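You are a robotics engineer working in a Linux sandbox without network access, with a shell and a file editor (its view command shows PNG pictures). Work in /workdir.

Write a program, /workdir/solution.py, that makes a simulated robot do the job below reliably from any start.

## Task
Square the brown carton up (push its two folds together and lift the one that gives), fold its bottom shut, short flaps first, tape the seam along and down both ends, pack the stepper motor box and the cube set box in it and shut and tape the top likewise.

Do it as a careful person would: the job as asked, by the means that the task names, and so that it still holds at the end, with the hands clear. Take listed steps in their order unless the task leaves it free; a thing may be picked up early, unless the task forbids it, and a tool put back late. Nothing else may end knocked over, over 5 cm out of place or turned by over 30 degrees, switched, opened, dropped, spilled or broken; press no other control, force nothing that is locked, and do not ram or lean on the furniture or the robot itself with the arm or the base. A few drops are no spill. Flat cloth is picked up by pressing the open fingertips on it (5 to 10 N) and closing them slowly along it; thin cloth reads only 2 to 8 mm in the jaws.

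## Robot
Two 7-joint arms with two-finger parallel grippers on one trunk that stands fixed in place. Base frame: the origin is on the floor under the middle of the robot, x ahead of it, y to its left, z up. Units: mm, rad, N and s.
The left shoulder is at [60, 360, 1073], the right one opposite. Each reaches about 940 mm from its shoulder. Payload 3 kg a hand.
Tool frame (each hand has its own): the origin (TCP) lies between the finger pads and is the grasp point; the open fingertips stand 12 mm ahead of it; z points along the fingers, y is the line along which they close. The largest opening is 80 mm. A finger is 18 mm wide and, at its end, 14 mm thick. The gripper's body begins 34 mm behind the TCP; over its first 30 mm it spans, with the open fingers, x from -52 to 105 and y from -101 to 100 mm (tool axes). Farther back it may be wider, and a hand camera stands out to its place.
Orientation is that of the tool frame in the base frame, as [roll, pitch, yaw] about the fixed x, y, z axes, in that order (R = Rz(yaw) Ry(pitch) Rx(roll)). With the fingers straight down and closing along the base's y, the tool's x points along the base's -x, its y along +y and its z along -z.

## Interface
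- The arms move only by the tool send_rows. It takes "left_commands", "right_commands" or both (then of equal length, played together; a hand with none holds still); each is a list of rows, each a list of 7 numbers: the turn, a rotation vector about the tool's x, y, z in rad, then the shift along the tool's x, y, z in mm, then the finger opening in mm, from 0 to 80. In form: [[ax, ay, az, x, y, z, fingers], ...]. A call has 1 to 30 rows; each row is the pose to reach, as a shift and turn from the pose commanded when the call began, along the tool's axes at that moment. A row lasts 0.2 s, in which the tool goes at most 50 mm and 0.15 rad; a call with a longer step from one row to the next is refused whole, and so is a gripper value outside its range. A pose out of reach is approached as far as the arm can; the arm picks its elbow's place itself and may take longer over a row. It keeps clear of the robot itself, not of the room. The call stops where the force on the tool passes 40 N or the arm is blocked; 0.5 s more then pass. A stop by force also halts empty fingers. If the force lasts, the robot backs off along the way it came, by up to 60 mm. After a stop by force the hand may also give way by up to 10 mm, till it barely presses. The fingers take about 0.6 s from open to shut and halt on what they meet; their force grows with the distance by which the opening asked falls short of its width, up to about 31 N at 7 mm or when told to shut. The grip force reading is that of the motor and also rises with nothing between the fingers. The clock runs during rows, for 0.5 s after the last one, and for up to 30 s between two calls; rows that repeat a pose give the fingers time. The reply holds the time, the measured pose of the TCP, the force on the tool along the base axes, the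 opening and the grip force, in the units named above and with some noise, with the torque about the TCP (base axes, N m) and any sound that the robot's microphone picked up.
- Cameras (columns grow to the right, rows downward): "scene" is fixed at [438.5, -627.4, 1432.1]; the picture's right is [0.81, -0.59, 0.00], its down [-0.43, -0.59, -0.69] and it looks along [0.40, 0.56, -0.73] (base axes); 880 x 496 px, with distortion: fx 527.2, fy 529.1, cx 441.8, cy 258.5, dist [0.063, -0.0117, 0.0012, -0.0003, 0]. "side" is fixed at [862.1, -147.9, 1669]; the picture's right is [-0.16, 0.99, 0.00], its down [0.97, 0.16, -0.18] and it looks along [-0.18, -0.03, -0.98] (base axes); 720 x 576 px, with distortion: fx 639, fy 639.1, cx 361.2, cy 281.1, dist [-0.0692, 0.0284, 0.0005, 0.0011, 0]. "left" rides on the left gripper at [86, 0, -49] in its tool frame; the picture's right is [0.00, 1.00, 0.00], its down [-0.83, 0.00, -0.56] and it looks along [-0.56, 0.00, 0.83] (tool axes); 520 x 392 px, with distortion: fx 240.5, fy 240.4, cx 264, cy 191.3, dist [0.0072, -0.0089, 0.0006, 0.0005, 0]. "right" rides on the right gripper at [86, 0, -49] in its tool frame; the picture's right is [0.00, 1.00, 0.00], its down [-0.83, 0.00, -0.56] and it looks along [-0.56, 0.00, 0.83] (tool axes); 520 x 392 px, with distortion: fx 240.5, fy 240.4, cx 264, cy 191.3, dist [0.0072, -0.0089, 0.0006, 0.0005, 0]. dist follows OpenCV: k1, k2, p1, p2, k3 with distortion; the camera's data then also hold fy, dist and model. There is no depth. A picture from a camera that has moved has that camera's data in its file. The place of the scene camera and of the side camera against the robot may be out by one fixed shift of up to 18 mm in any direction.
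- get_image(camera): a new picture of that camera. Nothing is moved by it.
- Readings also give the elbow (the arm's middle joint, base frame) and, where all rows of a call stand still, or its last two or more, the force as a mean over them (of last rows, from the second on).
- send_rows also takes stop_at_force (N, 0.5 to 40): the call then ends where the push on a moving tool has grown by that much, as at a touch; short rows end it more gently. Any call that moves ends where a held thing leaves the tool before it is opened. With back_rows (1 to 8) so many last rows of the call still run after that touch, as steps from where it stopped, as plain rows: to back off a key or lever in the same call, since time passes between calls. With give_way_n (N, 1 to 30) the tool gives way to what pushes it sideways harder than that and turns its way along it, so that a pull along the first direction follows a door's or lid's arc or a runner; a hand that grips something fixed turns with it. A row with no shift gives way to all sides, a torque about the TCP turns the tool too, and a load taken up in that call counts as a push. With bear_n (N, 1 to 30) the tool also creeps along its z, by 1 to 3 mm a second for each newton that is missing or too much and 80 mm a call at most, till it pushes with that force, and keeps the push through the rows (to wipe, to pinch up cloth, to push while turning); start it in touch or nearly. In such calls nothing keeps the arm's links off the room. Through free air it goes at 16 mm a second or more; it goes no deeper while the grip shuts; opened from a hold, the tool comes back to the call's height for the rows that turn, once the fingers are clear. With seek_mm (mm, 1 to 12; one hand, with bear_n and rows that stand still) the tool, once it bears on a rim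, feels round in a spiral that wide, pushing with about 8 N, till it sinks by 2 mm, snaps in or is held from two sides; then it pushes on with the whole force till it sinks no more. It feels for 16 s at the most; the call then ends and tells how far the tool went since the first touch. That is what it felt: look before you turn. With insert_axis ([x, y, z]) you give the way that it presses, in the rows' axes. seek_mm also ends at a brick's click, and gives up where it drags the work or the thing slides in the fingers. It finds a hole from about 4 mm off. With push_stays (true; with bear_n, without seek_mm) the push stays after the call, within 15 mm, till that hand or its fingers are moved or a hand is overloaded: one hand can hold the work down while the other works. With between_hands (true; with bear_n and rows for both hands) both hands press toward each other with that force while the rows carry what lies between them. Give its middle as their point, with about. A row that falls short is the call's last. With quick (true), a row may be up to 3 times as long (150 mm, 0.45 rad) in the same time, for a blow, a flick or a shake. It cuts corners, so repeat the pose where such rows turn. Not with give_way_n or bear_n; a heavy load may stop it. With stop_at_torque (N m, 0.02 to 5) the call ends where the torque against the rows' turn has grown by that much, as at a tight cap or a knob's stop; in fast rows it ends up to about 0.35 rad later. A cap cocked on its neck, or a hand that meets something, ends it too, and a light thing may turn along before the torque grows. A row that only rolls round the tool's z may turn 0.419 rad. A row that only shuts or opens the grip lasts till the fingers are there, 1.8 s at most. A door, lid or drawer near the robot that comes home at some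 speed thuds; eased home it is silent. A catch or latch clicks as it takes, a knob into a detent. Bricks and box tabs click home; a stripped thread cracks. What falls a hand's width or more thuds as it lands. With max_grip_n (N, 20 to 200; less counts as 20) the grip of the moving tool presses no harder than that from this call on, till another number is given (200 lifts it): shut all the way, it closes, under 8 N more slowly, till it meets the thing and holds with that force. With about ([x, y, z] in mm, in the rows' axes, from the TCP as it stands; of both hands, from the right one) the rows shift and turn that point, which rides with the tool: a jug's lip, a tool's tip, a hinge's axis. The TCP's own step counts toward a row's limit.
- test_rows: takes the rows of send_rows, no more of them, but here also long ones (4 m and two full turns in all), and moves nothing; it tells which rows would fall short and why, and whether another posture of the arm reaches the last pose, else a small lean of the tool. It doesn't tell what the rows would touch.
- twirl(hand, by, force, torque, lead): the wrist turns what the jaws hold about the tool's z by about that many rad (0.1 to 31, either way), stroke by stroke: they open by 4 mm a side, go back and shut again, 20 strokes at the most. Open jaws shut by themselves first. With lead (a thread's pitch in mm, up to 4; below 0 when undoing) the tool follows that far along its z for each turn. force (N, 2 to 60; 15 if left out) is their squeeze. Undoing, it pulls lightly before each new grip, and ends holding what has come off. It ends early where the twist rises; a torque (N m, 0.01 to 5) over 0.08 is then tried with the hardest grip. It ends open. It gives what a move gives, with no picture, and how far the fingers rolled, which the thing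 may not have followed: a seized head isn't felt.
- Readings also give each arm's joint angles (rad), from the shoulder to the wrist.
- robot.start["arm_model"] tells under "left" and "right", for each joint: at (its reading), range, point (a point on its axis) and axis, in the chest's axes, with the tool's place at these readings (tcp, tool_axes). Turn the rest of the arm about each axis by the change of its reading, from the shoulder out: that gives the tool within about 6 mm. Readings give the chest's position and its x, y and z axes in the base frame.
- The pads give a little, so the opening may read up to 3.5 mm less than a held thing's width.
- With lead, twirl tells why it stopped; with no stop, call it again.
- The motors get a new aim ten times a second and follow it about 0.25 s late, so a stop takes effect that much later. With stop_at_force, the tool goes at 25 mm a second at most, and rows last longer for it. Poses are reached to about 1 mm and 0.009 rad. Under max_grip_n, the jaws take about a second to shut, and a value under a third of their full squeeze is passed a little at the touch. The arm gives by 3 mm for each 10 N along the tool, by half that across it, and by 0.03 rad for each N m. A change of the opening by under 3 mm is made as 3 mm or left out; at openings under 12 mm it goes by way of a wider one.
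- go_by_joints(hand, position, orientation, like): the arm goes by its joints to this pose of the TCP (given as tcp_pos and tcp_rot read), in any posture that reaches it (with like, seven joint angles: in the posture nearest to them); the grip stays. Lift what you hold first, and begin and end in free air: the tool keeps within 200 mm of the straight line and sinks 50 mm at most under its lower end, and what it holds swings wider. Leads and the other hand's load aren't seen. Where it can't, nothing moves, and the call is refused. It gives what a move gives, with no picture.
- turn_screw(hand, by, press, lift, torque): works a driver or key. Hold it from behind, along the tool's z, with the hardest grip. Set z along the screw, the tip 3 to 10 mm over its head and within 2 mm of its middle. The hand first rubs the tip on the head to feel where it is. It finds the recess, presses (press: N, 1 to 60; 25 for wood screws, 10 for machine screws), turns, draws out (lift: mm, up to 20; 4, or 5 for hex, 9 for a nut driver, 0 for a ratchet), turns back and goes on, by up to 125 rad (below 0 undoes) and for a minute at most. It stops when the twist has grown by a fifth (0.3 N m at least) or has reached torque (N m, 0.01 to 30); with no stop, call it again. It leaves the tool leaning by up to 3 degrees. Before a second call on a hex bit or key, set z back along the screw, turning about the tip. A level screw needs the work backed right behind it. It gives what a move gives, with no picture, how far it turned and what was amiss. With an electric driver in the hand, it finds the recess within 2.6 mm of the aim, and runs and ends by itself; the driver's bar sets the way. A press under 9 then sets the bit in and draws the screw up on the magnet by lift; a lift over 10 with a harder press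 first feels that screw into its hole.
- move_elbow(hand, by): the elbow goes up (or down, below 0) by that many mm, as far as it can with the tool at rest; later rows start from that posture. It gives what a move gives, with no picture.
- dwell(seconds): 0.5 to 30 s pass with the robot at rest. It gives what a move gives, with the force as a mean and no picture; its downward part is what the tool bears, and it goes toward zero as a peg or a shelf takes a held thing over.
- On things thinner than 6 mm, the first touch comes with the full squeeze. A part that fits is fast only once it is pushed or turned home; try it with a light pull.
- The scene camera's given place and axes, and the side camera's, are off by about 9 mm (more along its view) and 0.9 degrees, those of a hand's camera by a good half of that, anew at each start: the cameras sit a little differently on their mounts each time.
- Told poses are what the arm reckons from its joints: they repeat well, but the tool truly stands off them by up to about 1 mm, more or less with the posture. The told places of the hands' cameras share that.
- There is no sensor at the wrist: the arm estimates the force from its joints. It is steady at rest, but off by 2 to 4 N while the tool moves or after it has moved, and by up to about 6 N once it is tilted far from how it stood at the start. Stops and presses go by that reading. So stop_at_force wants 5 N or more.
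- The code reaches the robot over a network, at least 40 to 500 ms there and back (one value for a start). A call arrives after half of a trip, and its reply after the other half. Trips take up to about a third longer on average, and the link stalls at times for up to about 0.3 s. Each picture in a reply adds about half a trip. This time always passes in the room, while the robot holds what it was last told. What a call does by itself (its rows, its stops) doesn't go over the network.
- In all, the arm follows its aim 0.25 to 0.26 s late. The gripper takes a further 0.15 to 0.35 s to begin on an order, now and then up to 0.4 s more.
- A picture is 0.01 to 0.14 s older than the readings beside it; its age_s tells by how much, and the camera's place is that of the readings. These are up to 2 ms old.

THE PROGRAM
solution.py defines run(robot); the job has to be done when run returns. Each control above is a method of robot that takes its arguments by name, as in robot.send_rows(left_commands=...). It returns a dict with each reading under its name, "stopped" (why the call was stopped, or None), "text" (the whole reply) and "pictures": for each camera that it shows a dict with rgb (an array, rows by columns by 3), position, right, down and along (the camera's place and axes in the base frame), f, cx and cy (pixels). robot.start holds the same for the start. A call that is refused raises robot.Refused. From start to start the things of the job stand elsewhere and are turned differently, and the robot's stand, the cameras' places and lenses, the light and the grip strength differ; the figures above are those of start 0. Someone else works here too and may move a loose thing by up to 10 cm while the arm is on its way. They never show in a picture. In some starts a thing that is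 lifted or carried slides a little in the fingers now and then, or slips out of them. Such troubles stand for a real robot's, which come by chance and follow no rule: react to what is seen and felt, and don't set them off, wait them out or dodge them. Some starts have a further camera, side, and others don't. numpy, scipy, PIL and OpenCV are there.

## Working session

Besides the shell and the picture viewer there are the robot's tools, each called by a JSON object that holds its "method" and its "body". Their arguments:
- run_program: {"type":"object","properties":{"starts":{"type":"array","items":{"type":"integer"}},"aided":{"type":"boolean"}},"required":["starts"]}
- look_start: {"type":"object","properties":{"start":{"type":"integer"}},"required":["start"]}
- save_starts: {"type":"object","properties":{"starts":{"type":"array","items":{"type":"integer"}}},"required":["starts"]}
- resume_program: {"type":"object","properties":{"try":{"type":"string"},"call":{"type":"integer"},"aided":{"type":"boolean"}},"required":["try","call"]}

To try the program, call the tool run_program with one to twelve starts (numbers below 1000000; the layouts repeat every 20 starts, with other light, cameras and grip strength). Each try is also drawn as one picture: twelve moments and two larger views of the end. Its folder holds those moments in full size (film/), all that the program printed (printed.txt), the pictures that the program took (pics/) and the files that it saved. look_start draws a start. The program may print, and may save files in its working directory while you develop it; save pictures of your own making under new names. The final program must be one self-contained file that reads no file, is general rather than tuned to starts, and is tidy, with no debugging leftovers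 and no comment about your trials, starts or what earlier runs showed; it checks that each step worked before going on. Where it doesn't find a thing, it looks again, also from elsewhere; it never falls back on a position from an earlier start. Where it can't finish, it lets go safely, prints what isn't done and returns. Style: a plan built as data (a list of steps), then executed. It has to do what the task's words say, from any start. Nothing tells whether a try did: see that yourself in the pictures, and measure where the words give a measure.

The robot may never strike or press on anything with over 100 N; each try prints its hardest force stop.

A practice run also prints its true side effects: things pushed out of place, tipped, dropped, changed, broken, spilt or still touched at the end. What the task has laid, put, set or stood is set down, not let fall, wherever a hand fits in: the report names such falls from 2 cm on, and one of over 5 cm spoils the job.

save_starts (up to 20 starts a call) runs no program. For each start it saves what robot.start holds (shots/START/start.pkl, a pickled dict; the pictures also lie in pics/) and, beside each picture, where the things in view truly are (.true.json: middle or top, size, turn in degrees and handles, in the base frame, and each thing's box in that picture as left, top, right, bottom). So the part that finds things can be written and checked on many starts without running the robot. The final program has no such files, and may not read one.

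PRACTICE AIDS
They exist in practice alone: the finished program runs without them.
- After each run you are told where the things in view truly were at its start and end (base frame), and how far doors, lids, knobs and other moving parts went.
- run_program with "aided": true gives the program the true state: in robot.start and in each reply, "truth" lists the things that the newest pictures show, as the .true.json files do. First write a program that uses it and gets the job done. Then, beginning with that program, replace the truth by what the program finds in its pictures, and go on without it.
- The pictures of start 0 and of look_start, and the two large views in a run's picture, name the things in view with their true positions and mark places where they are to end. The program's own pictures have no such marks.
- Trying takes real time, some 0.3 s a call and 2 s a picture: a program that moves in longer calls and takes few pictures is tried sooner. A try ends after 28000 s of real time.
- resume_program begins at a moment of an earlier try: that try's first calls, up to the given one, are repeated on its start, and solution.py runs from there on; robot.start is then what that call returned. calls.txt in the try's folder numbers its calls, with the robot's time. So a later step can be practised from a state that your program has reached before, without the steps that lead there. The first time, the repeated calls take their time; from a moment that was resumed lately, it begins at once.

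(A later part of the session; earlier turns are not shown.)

```bash
cd /workdir && cat fin/d_arms.py fin/e_job.py fin/f_boxes.py
```

```text
# ---------------------------------------------------------------- moving

HANDS = ('left', 'right')
SIDE = {'left': 1, 'right': -1}
SHOULDER = {hand: np.array([60.0, 360.0 * SIDE[hand], 1073.0]) for hand in HANDS}
WRIST_MIDDLE = {'left': -65, 'right': 40}       # the middle of the yaws that each wrist can take
DOWN = leaning(-X)
REST = {hand: pose([500, 360 * SIDE[hand], 1080], DOWN) for hand in HANDS}
EASY_JOINTS = [0.0, -0.3, 0.0, 2.4, 0.0, 1.1, 0.0]


def coordinates(hand, T):
    """A pose as position, tilt from straight down and yaw; a line in these never overwinds the wrist."""
    axis = np.cross(-Z, T[:3, 2])
    tilt = axis * np.arctan2(np.linalg.norm(axis), -T[2, 2]) / (np.linalg.norm(axis) + 1e-9)
    yaw = yaw_of(Rotation.from_rotvec(-tilt).apply(-T[:3, 0]))
    return np.r_[T[:3, 3], np.degrees(tilt), WRIST_MIDDLE[hand] + wrap(yaw - WRIST_MIDDLE[hand])]


def line(hand, start, end, count):
    """So many poses from just after start to end."""
    return [pose(c[:3], Rotation.from_rotvec(np.radians(c[3:6])).as_matrix() @ turn(Z, c[6]) @ DOWN)
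            for c in np.linspace(coordinates(hand, start), coordinates(hand, end), count + 1)[1:]]


def within_arm(hand, T):
    """A first, rough test of reach."""
    return np.linalg.norm(T[:3, 3] - 210 * T[:3, 2] - SHOULDER[hand]) < 790


class Arms:
    """Both arms. A way is a pose or a list of poses; the hands pass those of their ways together."""

    def __init__(self, robot):
        self.robot, self.reply, self.sounds = robot, robot.start, []
        self.aim = {hand: self.at(hand) for hand in HANDS}
        self.grip = {hand: min(max(self.opening(hand), 0), 80) for hand in HANDS}

    def at(self, hand):
        return pose(self.reply[hand + '_tcp_pos'],
                    Rotation.from_euler('xyz', self.reply[hand + '_tcp_rot']).as_matrix())

    def force(self, hand):
        return np.array(self.reply[hand + '_contact_force'])

    def opening(self, hand):
        return self.reply[hand + '_opening']

    def paths(self, ways, step, spin):
        """The ways cut into steps of at most so many mm and degrees."""
        ways = {hand: way if isinstance(way, list) else [way] for hand, way in ways.items()}
        paths = {hand: [self.aim[hand]] for hand in ways}
        for k in range(max(map(len, ways.values()))):
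            legs = {hand: (paths[hand][-1], way[min(k, len(way) - 1)]) for hand, way in ways.items()}
            spans = [coordinates(hand, end) - coordinates(hand, start) for hand, (start, end) in legs.items()]
            count = max(max(np.linalg.norm(d[:3]) / step, (np.linalg.norm(d[3:6]) + abs(d[6])) / spin) for d in spans)
            for hand, leg in legs.items():
                paths[hand] += line(hand, *leg, int(np.ceil(count - 1e-3)))
        return {hand: path[1:] for hand, path in paths.items()}

    def commands(self, paths):
        rows = {}
        for hand, path in paths.items():
            steps = [np.linalg.inv(self.aim[hand]) @ T for T in path]
            rows[hand + '_commands'] = [np.r_[Rotation.from_matrix(T[:3, :3]).as_rotvec(), T[:3, 3],
                                              self.grip[hand]].tolist() for T in steps]
        return rows

    def reaches(self, **ways):
        paths = {hand: path or [self.aim[hand]] for hand, path in self.paths(ways, 250, 45).items()}
        try:
            return self.robot.test_rows(**self.commands(paths))['text'].startswith('every row is in reach')
        except self.robot.Refused:
            return False

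    def move(self, step=40, spin=8, settle=0, grips=None, touch=None, **ways):
        """Follow the ways. With touch (N), stop at such a push and tell whether there was one."""
        self.grip.update(grips or {})
        paths = self.paths(ways, step, spin)
        for hand, path in paths.items():
            path += (path or [self.aim[hand]])[-1:] * settle
        for first in range(0, max(map(len, paths.values())), 30):
            part = {hand: path[first:first + 30] for hand, path in paths.items()}
            self.hear(self.robot.send_rows(**self.commands(part), **({'stop_at_force': touch} if touch else {})))
            stopped = self.reply['stopped'] or ('out of reach' in self.reply['text'] and 'a pose is out of reach')
            if stopped:
                self.aim.update({hand: self.at(hand) for hand in paths})
                if touch and 'as was asked' in stopped:
                    return True
                raise Trouble(stopped.split(';')[0])
            self.aim.update({hand: path[-1] for hand, path in part.items()})
        return False

    def hear(self, reply):
        self.reply = reply
        self.sounds += [word for text in reply['text'].split('\n') if text.startswith('heard')
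                        for word in text.replace(',', ' ').split()[1:]]

    def jaws(self, **grips):
        self.move(settle=5, grips=grips, **{hand: self.aim[hand] for hand in grips})

    def wait(self, seconds):
        self.hear(self.robot.dwell(seconds=seconds))

    def ease(self, hand):
        """Take an easy posture at the present pose, which also makes the aim exact again."""
        T = self.aim[hand]
        try:
            self.hear(self.robot.go_by_joints(
                hand=hand, position=T[:3, 3].tolist(), like=EASY_JOINTS,
                orientation=Rotation.from_matrix(T[:3, :3]).as_euler('xyz').tolist()))
        except self.robot.Refused:
            return
        if self.reply['stopped']:
            self.aim[hand] = self.at(hand)


# ---------------------------------------------------------------- the job's state, and looking for things

WIDE_LOOKS = [{'left': looking([470, 230, 1190], [740, 130, 740]), 'right': looking([470, -330, 1190], [740, -400, 740])},
              {'left': looking([600, 330, 1230], [700, -50, 740]), 'right': looking([600, -330, 1230], [720, -120, 740])},
              {'left': looking([560, 150, 1230], [720, 300, 740]), 'right': looking([560, -450, 1230], [780, -600, 740])}]
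ROUND_LOOKS = [((145, 55, 420), (-135, 55, 420)), ((125, 70, 400), (-115, 38, 400)), ((120, 55, 280), (-85, 52, 340)),
               ((85, 52, 340), (-110, 74, 400)), ((105, 38, 400), (-125, 56, 280))]
CLOSE_LOOKS = [(0, 58, 300), (0, 48, 380), (-40, 55, 360), (40, 55, 360)]
CARTON_LOOKS = [((130, 50, 340), (-60, 50, 340)), ((110, 50, 400), (-100, 50, 400)), ((150, 55, 420), (-140, 55, 420))]


class Job:
    """The robot, and what is known of the bench and the things on it."""

    def __init__(self, robot):
        self.arms = Arms(robot)
        self.cameras = {hand: Camera() for hand in HANDS}
        self.bench, self.near_edge, self.left_end = 750.0, None, None
        self.carton, self.gun, self.gun_home, self.boxes = None, None, None, {}
        self.views = []

    def station(self):
        """(x, y, yaw) at which both hands can work on the standing carton."""
        return max(685, self.near_edge + 90), -70, -14

    def on_bench(self, x, y):
        return (np.abs(x - self.near_edge - 270) < 280) & (np.abs(self.left_end - 440 - y) < 450)

    def headroom(self):
        return max(self.bench + 110, highest(self.carton.parts()) + 20 if self.carton else 0)

    def high(self, T, hang=0):
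        """This pose, raised till the hand, and what hangs that far under it, clears everything."""
        low = min(lowest(placed(T, hand_shape(80))), T[2, 3] - hang)
        return moved(T, Z * max(self.headroom() - low, 0))

    def over(self, hand, goal, hang=0):
        """A way straight up, over everything and straight down."""
        start = self.arms.aim[hand]
        return [self.high(T, hang) for T in [start] + line(hand, start, goal, 4)] + [goal]

    def reaches(self, **goals):
        return self.arms.reaches(**{hand: self.over(hand, goal) for hand, goal in goals.items()})

    def travel(self, grips=None, **goals):
        self.arms.move(**{hand: self.high(self.arms.aim[hand]) for hand in goals})
        self.arms.move(grips=grips, settle=1, **{hand: self.over(hand, goal) for hand, goal in goals.items()})

    def rest(self, *hands):
        self.travel(grips=dict.fromkeys(hands, 80), **{hand: REST[hand] for hand in hands})

    def view(self, hand):
        picture = self.arms.robot.get_image(camera=hand)['pictures'][hand]
        return View(picture, self.cameras[hand], self.arms.at(hand), self.arms.opening(hand))

    def look(self, poses):
        """Pictures from these poses, or from one of them where the arms can't take both."""
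        for hands in dict.fromkeys([tuple(poses), *zip(poses)]):
            goals = {hand: poses[hand] if hand in hands else REST[hand] for hand in HANDS}
            if self.reaches(**goals):
                self.travel(grips=dict.fromkeys(hands, 80), **goals)
                self.views = [self.view(hand) for hand in hands]
                return self.views
        return []

    def seek(self, name, find, looks):
        """Look from one place after another till the thing is found."""
        for poses in looks + WIDE_LOOKS:
            views = self.look(poses)
            found = find(views) if views else None
            if found is not None:
                return found
        raise Trouble(f'the {name} is not to be seen')

    def come_to_carton(self, grips, **goals):
        """Go near the carton and see that it is still there."""
        self.travel(grips=grips, **goals)
        if carton_shift(self.carton, [self.view(hand) for hand in goals]) > 1500:
            raise Trouble('the carton is not where it was')

    def close_looks(self, hand, target):
        azimuth = yaw_of(SHOULDER[hand] - target)
        poses = [orbit(target, azimuth + off, *rest) for off, *rest in CLOSE_LOOKS]
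        return [{hand: T} for T in poses if within_arm(hand, T)]

    def see_carton(self, **expected):
        """Measure the carton, which is expected to have changed so."""
        old = self.carton = replace(self.carton, **expected)
        target = np.array([old.x, old.y, (self.bench + highest(old.parts())) / 2])
        looks = [{hand: orbit(target, *angles) for hand, angles in zip(HANDS, pair)} for pair in CARTON_LOOKS]
        self.carton = self.seek('carton', lambda views: find_carton(views, old), looks)
        return self.carton

    def see_box(self, name):
        old = self.boxes[name]
        looks = self.close_looks('left' if old.y > -30 else 'right', np.array([old.x, old.y, self.bench + 20]))
        self.boxes[name] = self.seek(name, lambda views: find_box(name, views, self.bench, self.on_bench), looks)
        return self.boxes[name]

    def see_gun(self):
        looks = self.close_looks('right', carry(self.gun, [-40, 0, 0]))
        self.gun = self.seek('tape gun', lambda views: find_gun(views, self.bench), looks)
        return self.gun


def survey(job):
    """Find the flat carton and the gun, set the cameras right on the carton, then find the bench's edges and the boxes."""
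    views = []

    def flat_carton(more):
        views.extend(more)
        for camera in job.cameras.values():
            camera.bench_tint = bench_tint([v for v in views if v.camera is camera] or views, job.bench)
        return find_flat_carton(views, job.bench)

    def in_views(name, find):
        found = find(views)
        return job.seek(name, find, []) if found is None else found

    rough = job.seek('flat carton', flat_carton, [])
    job.gun = in_views('tape gun', lambda some: find_gun(some, job.bench))
    if flat_distance(job.gun[:3, 3], SHOULDER['right']) > 950:
        raise Trouble('the tape gun lies out of reach')
    middle = np.array([rough.x, rough.y, job.bench])
    left_middle = np.array([690, max(rough.y, -60), job.bench])
    for left, right in ROUND_LOOKS:
        views += job.look({'left': looking(carry(orbit(left_middle, *left), CAMERA_PLACE), (left_middle + middle) / 2),
                           'right': orbit(np.minimum(middle, [730, np.inf, np.inf]), *right)})
    job.carton = calibrate(list(job.cameras.values()), views, rough)
    if job.carton is None:
        raise Trouble('the pictures of the flat carton do not agree')
    job.bench = job.carton.bench
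    job.near_edge, job.left_end = bench_edges(views, job.bench)
    for name in BOX_SIZE:
        job.boxes[name] = in_views(name, lambda some: find_box(name, some, job.bench, job.on_bench))


# ---------------------------------------------------------------- the two boxes

def obstacles(job, name):
    """The bench, the things on it but this box, and all that may stand at its back."""
    back = max(job.near_edge + 310, job.boxes[name].x + 65)
    others = [box for other, box in job.boxes.items() if other != name]
    return ([block((job.near_edge, 1400), (-900, 900), (0, job.bench)), block((back, 1400), (-900, 180), (0, 1300))]
            + job.carton.parts() + placed(job.gun, GUN_BODY) + [part for box in others for part in box.parts()])


def free(job, name, grip, box):
    """Whether the open hand at this grip, and the box at this place, keep clear of everything."""
    around = obstacles(job, name)
    return (clearance(placed(grip, hand_shape(80)), around + box.parts()) > 4
            and clearance(box.parts(), around[1:]) > 0)


def shifting_grips(box):
    """Grips in the box's frame, upright ones first; the leaning ones reach farther."""
    for lean, quarter in itertools.product((0, 20, -30, -45, -55), range(4)):
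        side, (along, across) = heading(90 * quarter), box.size[:2][::-1 if quarter % 2 else 1]
        if across < 72:
            place = side * np.clip(lean / 30, -1, 1) * (along / 2 - 16) + Z * max(box.size[2] - 14, 21)
            yield pose(place, leaning(side, lean))


def come_to_box(job, hand, name, hover, opening):
    """Go over the box and see that it is still there."""
    box = job.boxes[name]
    job.travel(grips={hand: 80}, **{hand: hover})
    seen, worth = refit_box(name, box, [job.view(hand)])
    if worth < 0.55 or flat_distance((seen.x, seen.y), (box.x, box.y)) > 12 or abs(seen.yaw - box.yaw) > 10:
        raise Trouble(f'the {name} is not where it was')
    job.boxes[name], job.arms.grip[hand] = seen, opening
    return seen


def take_box(job, hand, name, grip):
    """Take the box by a grip that is given in its frame."""
    arms, box = job.arms, job.boxes[name]
    seen = come_to_box(job, hand, name, moved(box.frame() @ grip, 70 * Z), 80)
    arms.move(**{hand: moved(seen.frame() @ grip, 55 * Z)})
    if arms.move(step=5, touch=12, **{hand: seen.frame() @ grip}):
        raise Trouble(f'the fingers met something over the {name}')
    arms.jaws(**{hand: 0})
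    if abs(arms.opening(hand) + 1 - np.abs(grip[:3, 1]) @ box.size) > 6:
        raise Trouble(f'the grip on the {name} is bad')


def carry_box(job, hand, name, way, **how):
    """Move the held box; if it is lost, note where to look for it."""
    width = job.arms.opening(hand)
    try:
        job.arms.move(settle=1, **how, **{hand: way})
        if job.arms.opening(hand) < width - 8:
            raise Trouble(f'the {name} has left the fingers')
    finally:
        x, y, _ = job.arms.at(hand)[:3, 3]
        job.boxes[name] = replace(job.boxes[name], x=x, y=y)


def stowed(job, name):
    box = job.boxes[name]
    return (job.left_end - 75 < box.y < job.left_end - 25 and box.x < 815 and abs(wrap(box.yaw, 180)) < 20)


def places_for(job, hand, name):
    """Where to put a box: along the bench's left end or, failing that, nearer to the left hand."""
    box = job.boxes[name]
    xs = sorted(np.linspace(job.near_edge + 55, 795, 5), key=lambda x: -abs(x - (job.near_edge + 850) / 2))
    ends = [replace(box, x=x, y=job.left_end - 48, yaw=yaw) for x in xs for yaw in (0, 180)] * (hand == 'left')
    now = flat_distance((box.x, box.y), SHOULDER['left'])
    between = [replace(box, x=x, y=y) for y in range(200, -41, -40) for x in xs
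               if flat_distance((x, y), SHOULDER['left']) < min(now - 40, 750)]
    return [place for place in ends + between
            if all(flat_distance((place.x, place.y), (other.x, other.y)) > 115
                   for key, other in job.boxes.items() if key != name)]


def shift_box(job, name):
    """Move the box to or toward its waiting place, if a hand can; tell whether one could."""
    box, arms = job.boxes[name], job.arms
    job.rest(*HANDS)
    for hand, grip in itertools.product(HANDS, shifting_grips(box)):
        start = box.frame() @ grip
        way = job.over(hand, moved(start, 70 * Z)) + [start]
        if not (within_arm(hand, start) and free(job, name, start, box) and arms.reaches(**{hand: way})):
            continue
        for place in places_for(job, hand, name):
            end = place.frame() @ grip
            if not (within_arm(hand, end) and free(job, name, end, place)):
                continue
            path, around = line(hand, start, end, 10), obstacles(job, name)[2:]
            load = hand_shape(80) + placed(np.linalg.inv(start), box.parts())
            lift = next((rise for rise in (20, 45, 70, 100) if all(
                clearance(placed(moved(T, rise * Z), load), around) > 8 for T in path)), job.headroom() - job.bench)
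            across = [moved(start, lift * Z), moved(end, lift * Z), moved(end, 8 * Z)]
            if arms.reaches(**{hand: way + across + [end]}):
                take_box(job, hand, name, grip)
                carry_box(job, hand, name, [moved(arms.aim[hand], lift * Z)] + across[1:], step=25)
                carry_box(job, hand, name, moved(end, Z), step=4)
                arms.jaws(**{hand: 80})
                job.boxes[name] = place
                job.see_box(name)
                return True
    return False


def draw_box_nearer(job, name):
    """Press on a box that no grip reaches and slide it toward the left hand; tell whether a hand could."""
    box, arms = job.boxes[name], job.arms
    top = carry(box.frame(), Z * box.size[2])
    for lean, inset, hand, off in itertools.product((35, 44), (0, 10, 20), HANDS, (-25, 0, -60, 25)):
        side = heading(yaw_of(SHOULDER[hand] - top))
        start = fingertip(top + inset * side, leaning(side, lean), 1)
        pull = 100 * heading(yaw_of(SHOULDER['left'] - top) + off)
        places = [replace(box, x=box.x + share * pull[0], y=box.y + share * pull[1]) for share in (0, 0.5, 1)]
        way = [moved(start, -8 * Z), moved(start, pull - 8 * Z)]
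        if (all(free(job, name, moved(start, 6 * Z + share * pull), place) for share, place in zip((0, 0.5, 1), places))
                and within_arm(hand, start) and arms.reaches(**{hand: job.over(hand, start) + way})):
            come_to_box(job, hand, name, moved(start, 50 * Z), 0)
            arms.move(step=6, settle=2, **{hand: way[0]})
            arms.move(step=10, settle=2, **{hand: way[1]})
            job.boxes[name] = places[-1]
            job.see_box(name)
            return True
    return False


def stow_boxes(job):
    """Set both boxes down along the bench's left end, where they are out of the way."""
    for name in job.boxes:
        job.see_box(name)
    for _ in range(6):
        astray = sorted((name for name in job.boxes if not stowed(job, name)), key=lambda name: -job.boxes[name].y)
        if not astray:
            return
        if not any(move(job, name) for move in (shift_box, draw_box_nearer) for name in astray):
            raise Trouble('no hand can take the ' + ' or the '.join(astray))
    raise Trouble('the boxes are still in the way')


def box_inside(job, name):
    """The box on the carton's floor, seen from above, or None."""
    carton = job.carton
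    s, c = sin_cos(carton.yaw)

    def within(x, y):
        x, y = x - carton.x, y - carton.y
        return (np.abs(c * x + s * y) < LENGTH / 2) & (np.abs(c * y - s * x) < WIDTH / 2)

    views = job.look({'left': orbit(carry(carton.mouth(), -60 * Z), carton.yaw + 40, 83, 280)})
    return find_box(name, views, job.bench + 8, within) if views else None


def pack(job, name, end):
    """Lower the box into this end (1 far, -1 near) of the carton, with the camera toward the other.

    The hand's body comes to rest on the long flaps, so a low box is held by one end and goes in aslant."""
    arms = job.arms
    if box_inside(job, name):
        return
    for _ in range(3):
        box = job.see_box(name)
        job.rest(*HANDS)
        offset, lean = (5, 0) if box.size[2] > 45 else (box.size[0] / 2 - 14, 18)
        grips = [fingertip(side * offset + Z * (box.size[2] - 12.5), leaning(side, lean)) for side in (X, -X)]
        grips = [grip for grip in grips if free(job, name, box.frame() @ grip, box) and job.reaches(left=box.frame() @ grip)]
        if grips or not shift_box(job, name):
            break
    if not grips:
        raise Trouble(f'the left hand cannot take the {name}')
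    mouth = job.carton.mouth()
    inside = mouth @ pose([end * (43 - offset), 0, 0], leaning(-end * X))
    take_box(job, 'left', name, max(grips, key=lambda grip: (box.frame() @ grip)[:3, 0] @ inside[:3, 0]))
    carry_box(job, 'left', name, job.over('left', moved(inside, 20 * Z), hang=box.size[2] + 15), step=30)
    carry_box(job, 'left', name, moved(inside, -39 * Z), step=6)
    arms.jaws(left=min(arms.opening('left') + 20, 80))
    arms.move(left=moved(inside, 30 * Z), step=15)
    packed = box_inside(job, name)
    if not packed:
        raise Trouble(f'the {name} is not seen in the carton')
    job.boxes[name] = packed
```

```bash
cd /workdir && cat fin/g_carton.py fin/h_flaps.py
```

```text
# ---------------------------------------------------------------- squaring, standing and turning the carton

# Each stage of squaring: the rise of the lower wall and of the short wall beside it, the squeeze
# (mm a hand), the lean of the left and of the right hand, and the lift off the bench.
OPENING = [(0, 0, 14, 0, 0, 0), (4, 0, 14, 0, 0, 0), (10, 0, 10, 0, 0, 0), (18, 0, 5, 0, 0, 0)]
BENDING = [(18, 12, 3, 0, 0, 2), (20, 25, 2, 5, 0, 2), (24, 36, 1, 10, 0, 3), (28, 47, 0, 15, 0, 3),
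           (32, 58, 0, 20, 0, 3), (35, 70, 0, 25, 5, 3), (38, 82, 0, 30, 8, 3), (40, 93, 0, 36, 10, 3)]
EASING = [(38, 82, 0, 30, 8, 3), (33, 67, 0, 28, 5, 1), (20, 70, 0, 26, 5, 0), (8, 76, 0, 24, 5, 0),
          (0, 78, 0, 22, 5, 0)]


def slide_flat_carton(job):
    """Press on the flat carton and slide it to where it lies across, with a fold before each hand."""
    arms = job.arms
    goal = np.array([max(job.near_edge + 110, 712), min(job.left_end - 210, 90) - 170])
    for _ in range(4):
        carton = job.see_carton()
        spin = wrap(-90 - carton.yaw)
        if carton.wall > 15 or flat_distance((carton.x, carton.y), goal) < 12 and abs(spin) < 4:
            return
        pivot = (job.near_edge + 100, goal[1]) if abs(spin) > 40 else goal
        places = [((carton.x, carton.y), -spin / 2), (pivot, -spin / 2), (pivot, spin / 2), (goal, spin / 2)]
        way = [fingertip([*place, job.bench + 3], leaning(heading(yaw + 200))) for place, yaw in places]
        job.rest('left')
        job.come_to_carton({'right': 80}, right=moved(way[0], 35 * Z))
        unloaded = arms.force('right')[2]
        arms.move(right=way[0], step=5, settle=2)
        if arms.force('right')[2] - unloaded < 6:
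            raise Trouble('the fingers do not bear on the carton')
        arms.move(right=way, step=12, spin=4, settle=2)
        job.carton = replace(carton, x=goal[0], y=goal[1], yaw=-90)
    raise Trouble('the carton does not slide into place')


def feel_bench(job, hand, T):
    """How much higher than reckoned this hand meets the bench with its fingertips at T."""
    job.arms.move(**{hand: moved(T, 6 * Z)}, step=15, settle=2)
    job.arms.move(**{hand: moved(T, -6 * Z)}, step=2, settle=3)
    met = job.arms.at(hand)[2, 3] - T[2, 3]
    job.arms.move(**{hand: moved(T, (met + 3) * Z)}, step=6)
    if abs(met) > 4.5:
        raise Trouble(f'the {hand} hand does not meet the bench beside the carton')
    return met


def square(job):
    """Push the folds together, lift the one that gives, and bend the walls well past square so that they stay."""
    arms, carton = job.arms, job.carton
    way = heading(carton.yaw)
    corner = np.array([carton.x, carton.y, job.bench]) + way * (LENGTH / 2 - WIDTH / 2 * sin_cos(carton.wall)[1])
    level = dict.fromkeys(HANDS, 0.0)

    def poses(low_rise, high_rise, squeeze, left_lean, right_lean, lift):
        low = corner - LENGTH * (way * sin_cos(low_rise)[1] - Z * sin_cos(low_rise)[0])
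        high = corner + WIDTH * (way * sin_cos(high_rise)[1] + Z * sin_cos(high_rise)[0])
        push, heel = squeeze * unit(high - low), 18 * sin_cos(left_lean)[0] * (low_rise < 3)
        return {'left': fingertip(low + push + Z * (lift + heel + level['left']), leaning(-way, left_lean), -1),
                'right': fingertip(high - push + Z * (lift + level['right']), leaning(way, right_lean), -1)}

    def follow(stages, step):
        arms.move(step=step, settle=2, **{hand: [poses(*stage)[hand] for stage in stages] for hand in HANDS})

    flat = carton.wall < 15
    start = poses(0, 0 if flat else carton.wall, -14, 0, 0, 0 if flat else -4)
    start['left'] = poses(0, 0, -14, 0, 0, 0)['left']
    job.come_to_carton(dict.fromkeys(HANDS, 50), **{hand: moved(T, 40 * Z) for hand, T in start.items()})
    for hand in HANDS if flat else ['left']:
        level[hand] = feel_bench(job, hand, start[hand]) + 0.7
    arms.move(step=6, settle=2, **{hand: moved(T, level[hand] * Z) for hand, T in start.items()})
    if flat:
        follow(OPENING[:2], 3)
        follow(OPENING[2:], 4)
    else:
        follow([(0, carton.wall, 3, 0, 0, 0)], 3)
    follow([stage for stage in BENDING if stage[0] + stage[1] > carton.wall + 10], 8)
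    arms.wait(20)
    follow(EASING, 8)
    arms.move(left=moved(arms.aim['left'], 3 * Z - 20 * way), right=moved(arms.aim['right'], 45 * way), step=20)
    x, y, _ = corner - way * (LENGTH / 2 - WIDTH / 2 * sin_cos(77)[1])
    if job.see_carton(x=x, y=y, wall=77).wall < 65:
        raise Trouble('the carton has not stayed square')


def stand(job):
    """Take the lying carton by its upper bottom flap and stand it on its top flaps."""
    arms, lying = job.arms, job.carton
    x, y, yaw = job.station()
    s, c = sin_cos(lying.wall)

    def grip(bend):
        """The hand comes aslant, so it bends the flap outward; in the air most of that springs back."""
        crease = pose([WIDTH / 2 * c, WIDTH / 2 * s + BOARD / 2, LONG_HINGE], turn(X, -bend))
        return crease @ pose(Z * (FLAP - 18), facing(-Z, X))

    start, end = lying.frame() @ grip(24), replace(lying, x=x + 9, y=y - 17, yaw=yaw + 180, roll=0).frame() @ grip(8)
    job.rest('left')
    job.come_to_carton({'right': 80}, right=start @ pose(-50 * Z))
    if arms.move(right=start, step=5, touch=10):
        raise Trouble('the fingers met the carton on the way to its flap')
    arms.jaws(right=0)
    if not 0.8 < arms.opening('right') < 8:
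        raise Trouble('the fingers have missed the flap')
    load = placed(np.linalg.inv(grip(8)), lying.shape())
    way = [moved(T, Z * (job.bench + 18 - lowest(placed(T, load)))) for T in [start] + line('right', start, end, 8)]
    arms.move(right=way, step=30)
    arms.move(right=moved(end, 3 * Z), step=6, settle=2)
    arms.jaws(right=40)
    job.see_carton(x=x, y=y, yaw=yaw, roll=0, wall=86)


def roll_carton(job, goal, hold, rolls):
    """Clamp the carton by its long walls, at hold in its frame, and set it down as goal is.

    Rolls are the turns of the hands about the line between them at the start."""
    arms, carton = job.arms, job.carton
    shape, pitch = carton.shape(), goal.pitch - carton.pitch
    start, end = carry(carton.frame(), hold), carry(goal.frame(), hold)

    def clamp(hand, share, gap, lift=0):
        between = replace(carton, yaw=carton.yaw + share * (goal.yaw - carton.yaw), pitch=carton.pitch + share * pitch)
        across, middle = between.axes()[:, 1], start + share * (end - start)
        middle[2] = job.bench + lift - lowest([(part - hold) @ between.axes().T for part in shape])
        rotation = turn(across, rolls[hand] + share * pitch) @ leaning(SIDE[hand] * across, 50)
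        return fingertip(middle + SIDE[hand] * (WIDTH / 2 + BOARD + gap) * across, rotation, -1)

    def follow(stages, **how):
        arms.move(**how, **{hand: [clamp(hand, *stage) for stage in stages] for hand in HANDS})

    job.come_to_carton(dict.fromkeys(HANDS, 28), **{hand: clamp(hand, 0, 60, 10) for hand in HANDS})
    follow([(0, 12)], step=20, settle=2)
    unloaded = arms.force('left') - arms.force('right')
    follow([(0, -6)], step=4, settle=3)
    if (arms.force('left') - arms.force('right') - unloaded) @ carton.axes()[:, 1] < 10:
        raise Trouble('the hands do not clamp the carton')
    follow([(0, -6, 12)], step=4)
    follow([(share, -6, 12) for share in np.linspace(0, 1, 10)], step=15, spin=5, settle=2)
    follow([(1, -6)], step=3, settle=2)
    follow([(1, 5)], step=3)
    follow([(1, 50)])
    job.carton = replace(goal, pitch=goal.pitch % 360)
    job.see_carton()


def centre_carton(job):
    """Bring the standing carton back to the station if it has strayed."""
    x, y, yaw = job.station()
    if flat_distance((job.carton.x, job.carton.y), (x, y)) > 16 or abs(job.carton.yaw - yaw) > 5:
        roll_carton(job, replace(job.carton, x=x, y=y, yaw=yaw), np.zeros(3), {'left': -10, 'right': 5})


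def turn_over(job):
    """Roll the carton onto its end, then onto its taped bottom."""
    x, y, yaw = job.station()
    if job.carton.other_flaps == 0:
        job.carton = replace(job.carton, flaps=(0, 0, 0, 0), other_flaps=90, wall=90, pitch=180)
    if job.carton.pitch == 180:
        roll_carton(job, replace(job.carton, x=x + 10, y=-45, yaw=-4, pitch=270), -2.4 * Z, {'left': -55, 'right': -35})
    roll_carton(job, replace(job.carton, x=x, y=y, yaw=yaw, pitch=360), 22.6 * Z, {'left': -60, 'right': -52})


# ---------------------------------------------------------------- the flaps, in the frame of the carton's mouth
# The left hand works on the +y and -x flaps, the right hand on the -y and +x ones.

CREASE = WIDTH / 2 + BOARD / 2


def trace(job, place, points, hands=HANDS, **how):
    """Move the hands through the poses place(hand, *point)."""
    mouth = job.carton.mouth()
    job.arms.move(settle=2, **how, **{hand: [mouth @ place(hand, *point) for point in points] for hand in hands})


def come_over(job, place, point, grip, hands=HANDS, rise=45):
    mouth = job.carton.mouth()
    job.come_to_carton(dict.fromkeys(hands, grip), **{hand: moved(mouth @ place(hand, *point), rise * Z) for hand in hands})


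def inside_long_flap(hand, angle):
    """The fingertips on the inner face of a long flap that stands at this angle."""
    out, (s, c) = SIDE[hand] * Y, sin_cos(angle)
    point = out * CREASE - SIDE[hand] * 10 * X + 55 * (Z * c - out * s) - BOARD / 2 * (out * c + Z * s)
    return fingertip(point, leaning(out, 8), 1)


def outside_long_flap(hand, angle):
    """The fingers against the edge of a spread long flap, or on the outer face of one that is up."""
    out, (s, c) = SIDE[hand] * Y, sin_cos(angle)
    lean = np.interp(angle, (-40, -15, 20, 90), (0, 15, 15, 28))
    if angle < -15:
        under = np.interp(angle, (-50, -15), (11, 18))
        point = out * (CREASE + BOARD / 2 - FLAP * s - under * np.tan(np.radians(lean))) + Z * (FLAP * c - under)
    else:
        point = out * CREASE + np.interp(angle, (-15, 95), (52, 38)) * (Z * c - out * s) + BOARD / 2 * (out * c + Z * s)
    return fingertip(point, leaning(out, lean), -1)


def outside_short_flap(hand, angle, radius):
    """The shut fingertips on a short flap, so far from its crease; the leans keep the hands apart and in reach."""
    out, (s, c) = -SIDE[hand] * X, sin_cos(angle)
    lean = np.interp(angle, (0, 45, 135, 150, 168), (20, 28, 28, 20, 20) if hand == 'left' else (-7, 2, 2, -2, -7))
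    point = (out * (LENGTH + BOARD) / 2 + Z * (SHORT_HINGE - LONG_HINGE)
             + radius * (Z * c - out * s) + BOARD / 2 * (out * c + Z * s))
    return fingertip(point, leaning(out, lean), np.clip((angle + lean - 90) / 15, -1, 1))


def on_short_flaps(hand, height):
    """A finger on each short flap, at their side, so that the other long flap can come down."""
    return fingertip([0, SIDE[hand] * 52, height], leaning(SIDE[hand] * Y))


def spread_long_flaps(job):
    """Bend the long flaps outward, which makes room for the hands."""
    centre_carton(job)
    entry = max(*job.carton.flaps[::2], 0) + 6
    come_over(job, inside_long_flap, [entry], 50)
    trace(job, inside_long_flap, [[angle] for angle in (entry, -20, -45, -72, -30, -10)], step=10)
    flaps = job.carton.flaps
    if max(job.see_carton(flaps=(-35, flaps[1], -35, flaps[3])).flaps[::2]) > -20:
        raise Trouble('the long flaps have not stayed spread')


def fold_short_flaps(job, deep):
    """Fold the short flaps in. In the empty carton they go deep, so that they spring back no more than flat."""
    inward = [(-10, 48), (20, 45), (45, 38), (62, 33), (75, 30), (90, 27), (108, 22 if deep else 26)]
    come_over(job, outside_short_flap, inward[0], 0)
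    trace(job, outside_short_flap, inward + [(135, 30)] * deep, step=6)
    if deep:
        trace(job, outside_short_flap, [(150, 31), (168, 32)], step=3)
    job.arms.wait(25 if deep else 10)
    trace(job, outside_short_flap, [(130, 28), (90, 28)] if deep else [(80, 28), (50, 34)], step=15)
    flaps, rest = job.carton.flaps, 95 if deep else 58
    if min(job.see_carton(wall=90, flaps=(flaps[0], rest, flaps[2], rest)).flaps[1::2]) < 45:
        raise Trouble('the short flaps have not stayed folded')


def press_long_flaps(job, hands):
    start = min(job.carton.flaps[::2]) - 18
    angles = [start] + [angle for angle in (-50, -40, -32, -25, -15, 0, 20, 40, 60, 80, 95) if angle > start]
    come_over(job, outside_long_flap, [start], 50, hands)
    trace(job, outside_long_flap, [[angle] for angle in angles], hands, step=6)


def fold_long_flaps(job, pin):
    """Fold the long flaps over the short ones; with pin, the left hand holds those down for the first."""
    if pin:
        job.rest('right')
        come_over(job, on_short_flaps, [45], 80, ['left'])
        trace(job, on_short_flaps, [[45], [-32]], ['left'], step=6)
        press_long_flaps(job, ['right'])
        trace(job, on_short_flaps, [[0], [70]], ['left'], step=12)
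    press_long_flaps(job, ['left'] if pin else HANDS)
    job.arms.wait(15)
    trace(job, outside_long_flap, [[80], [60], [40], [20]], step=12)
    if min(job.see_carton(flaps=(48, 90, 48, 90)).flaps[::2]) < 36:
        raise Trouble('the long flaps have not stayed folded')
```

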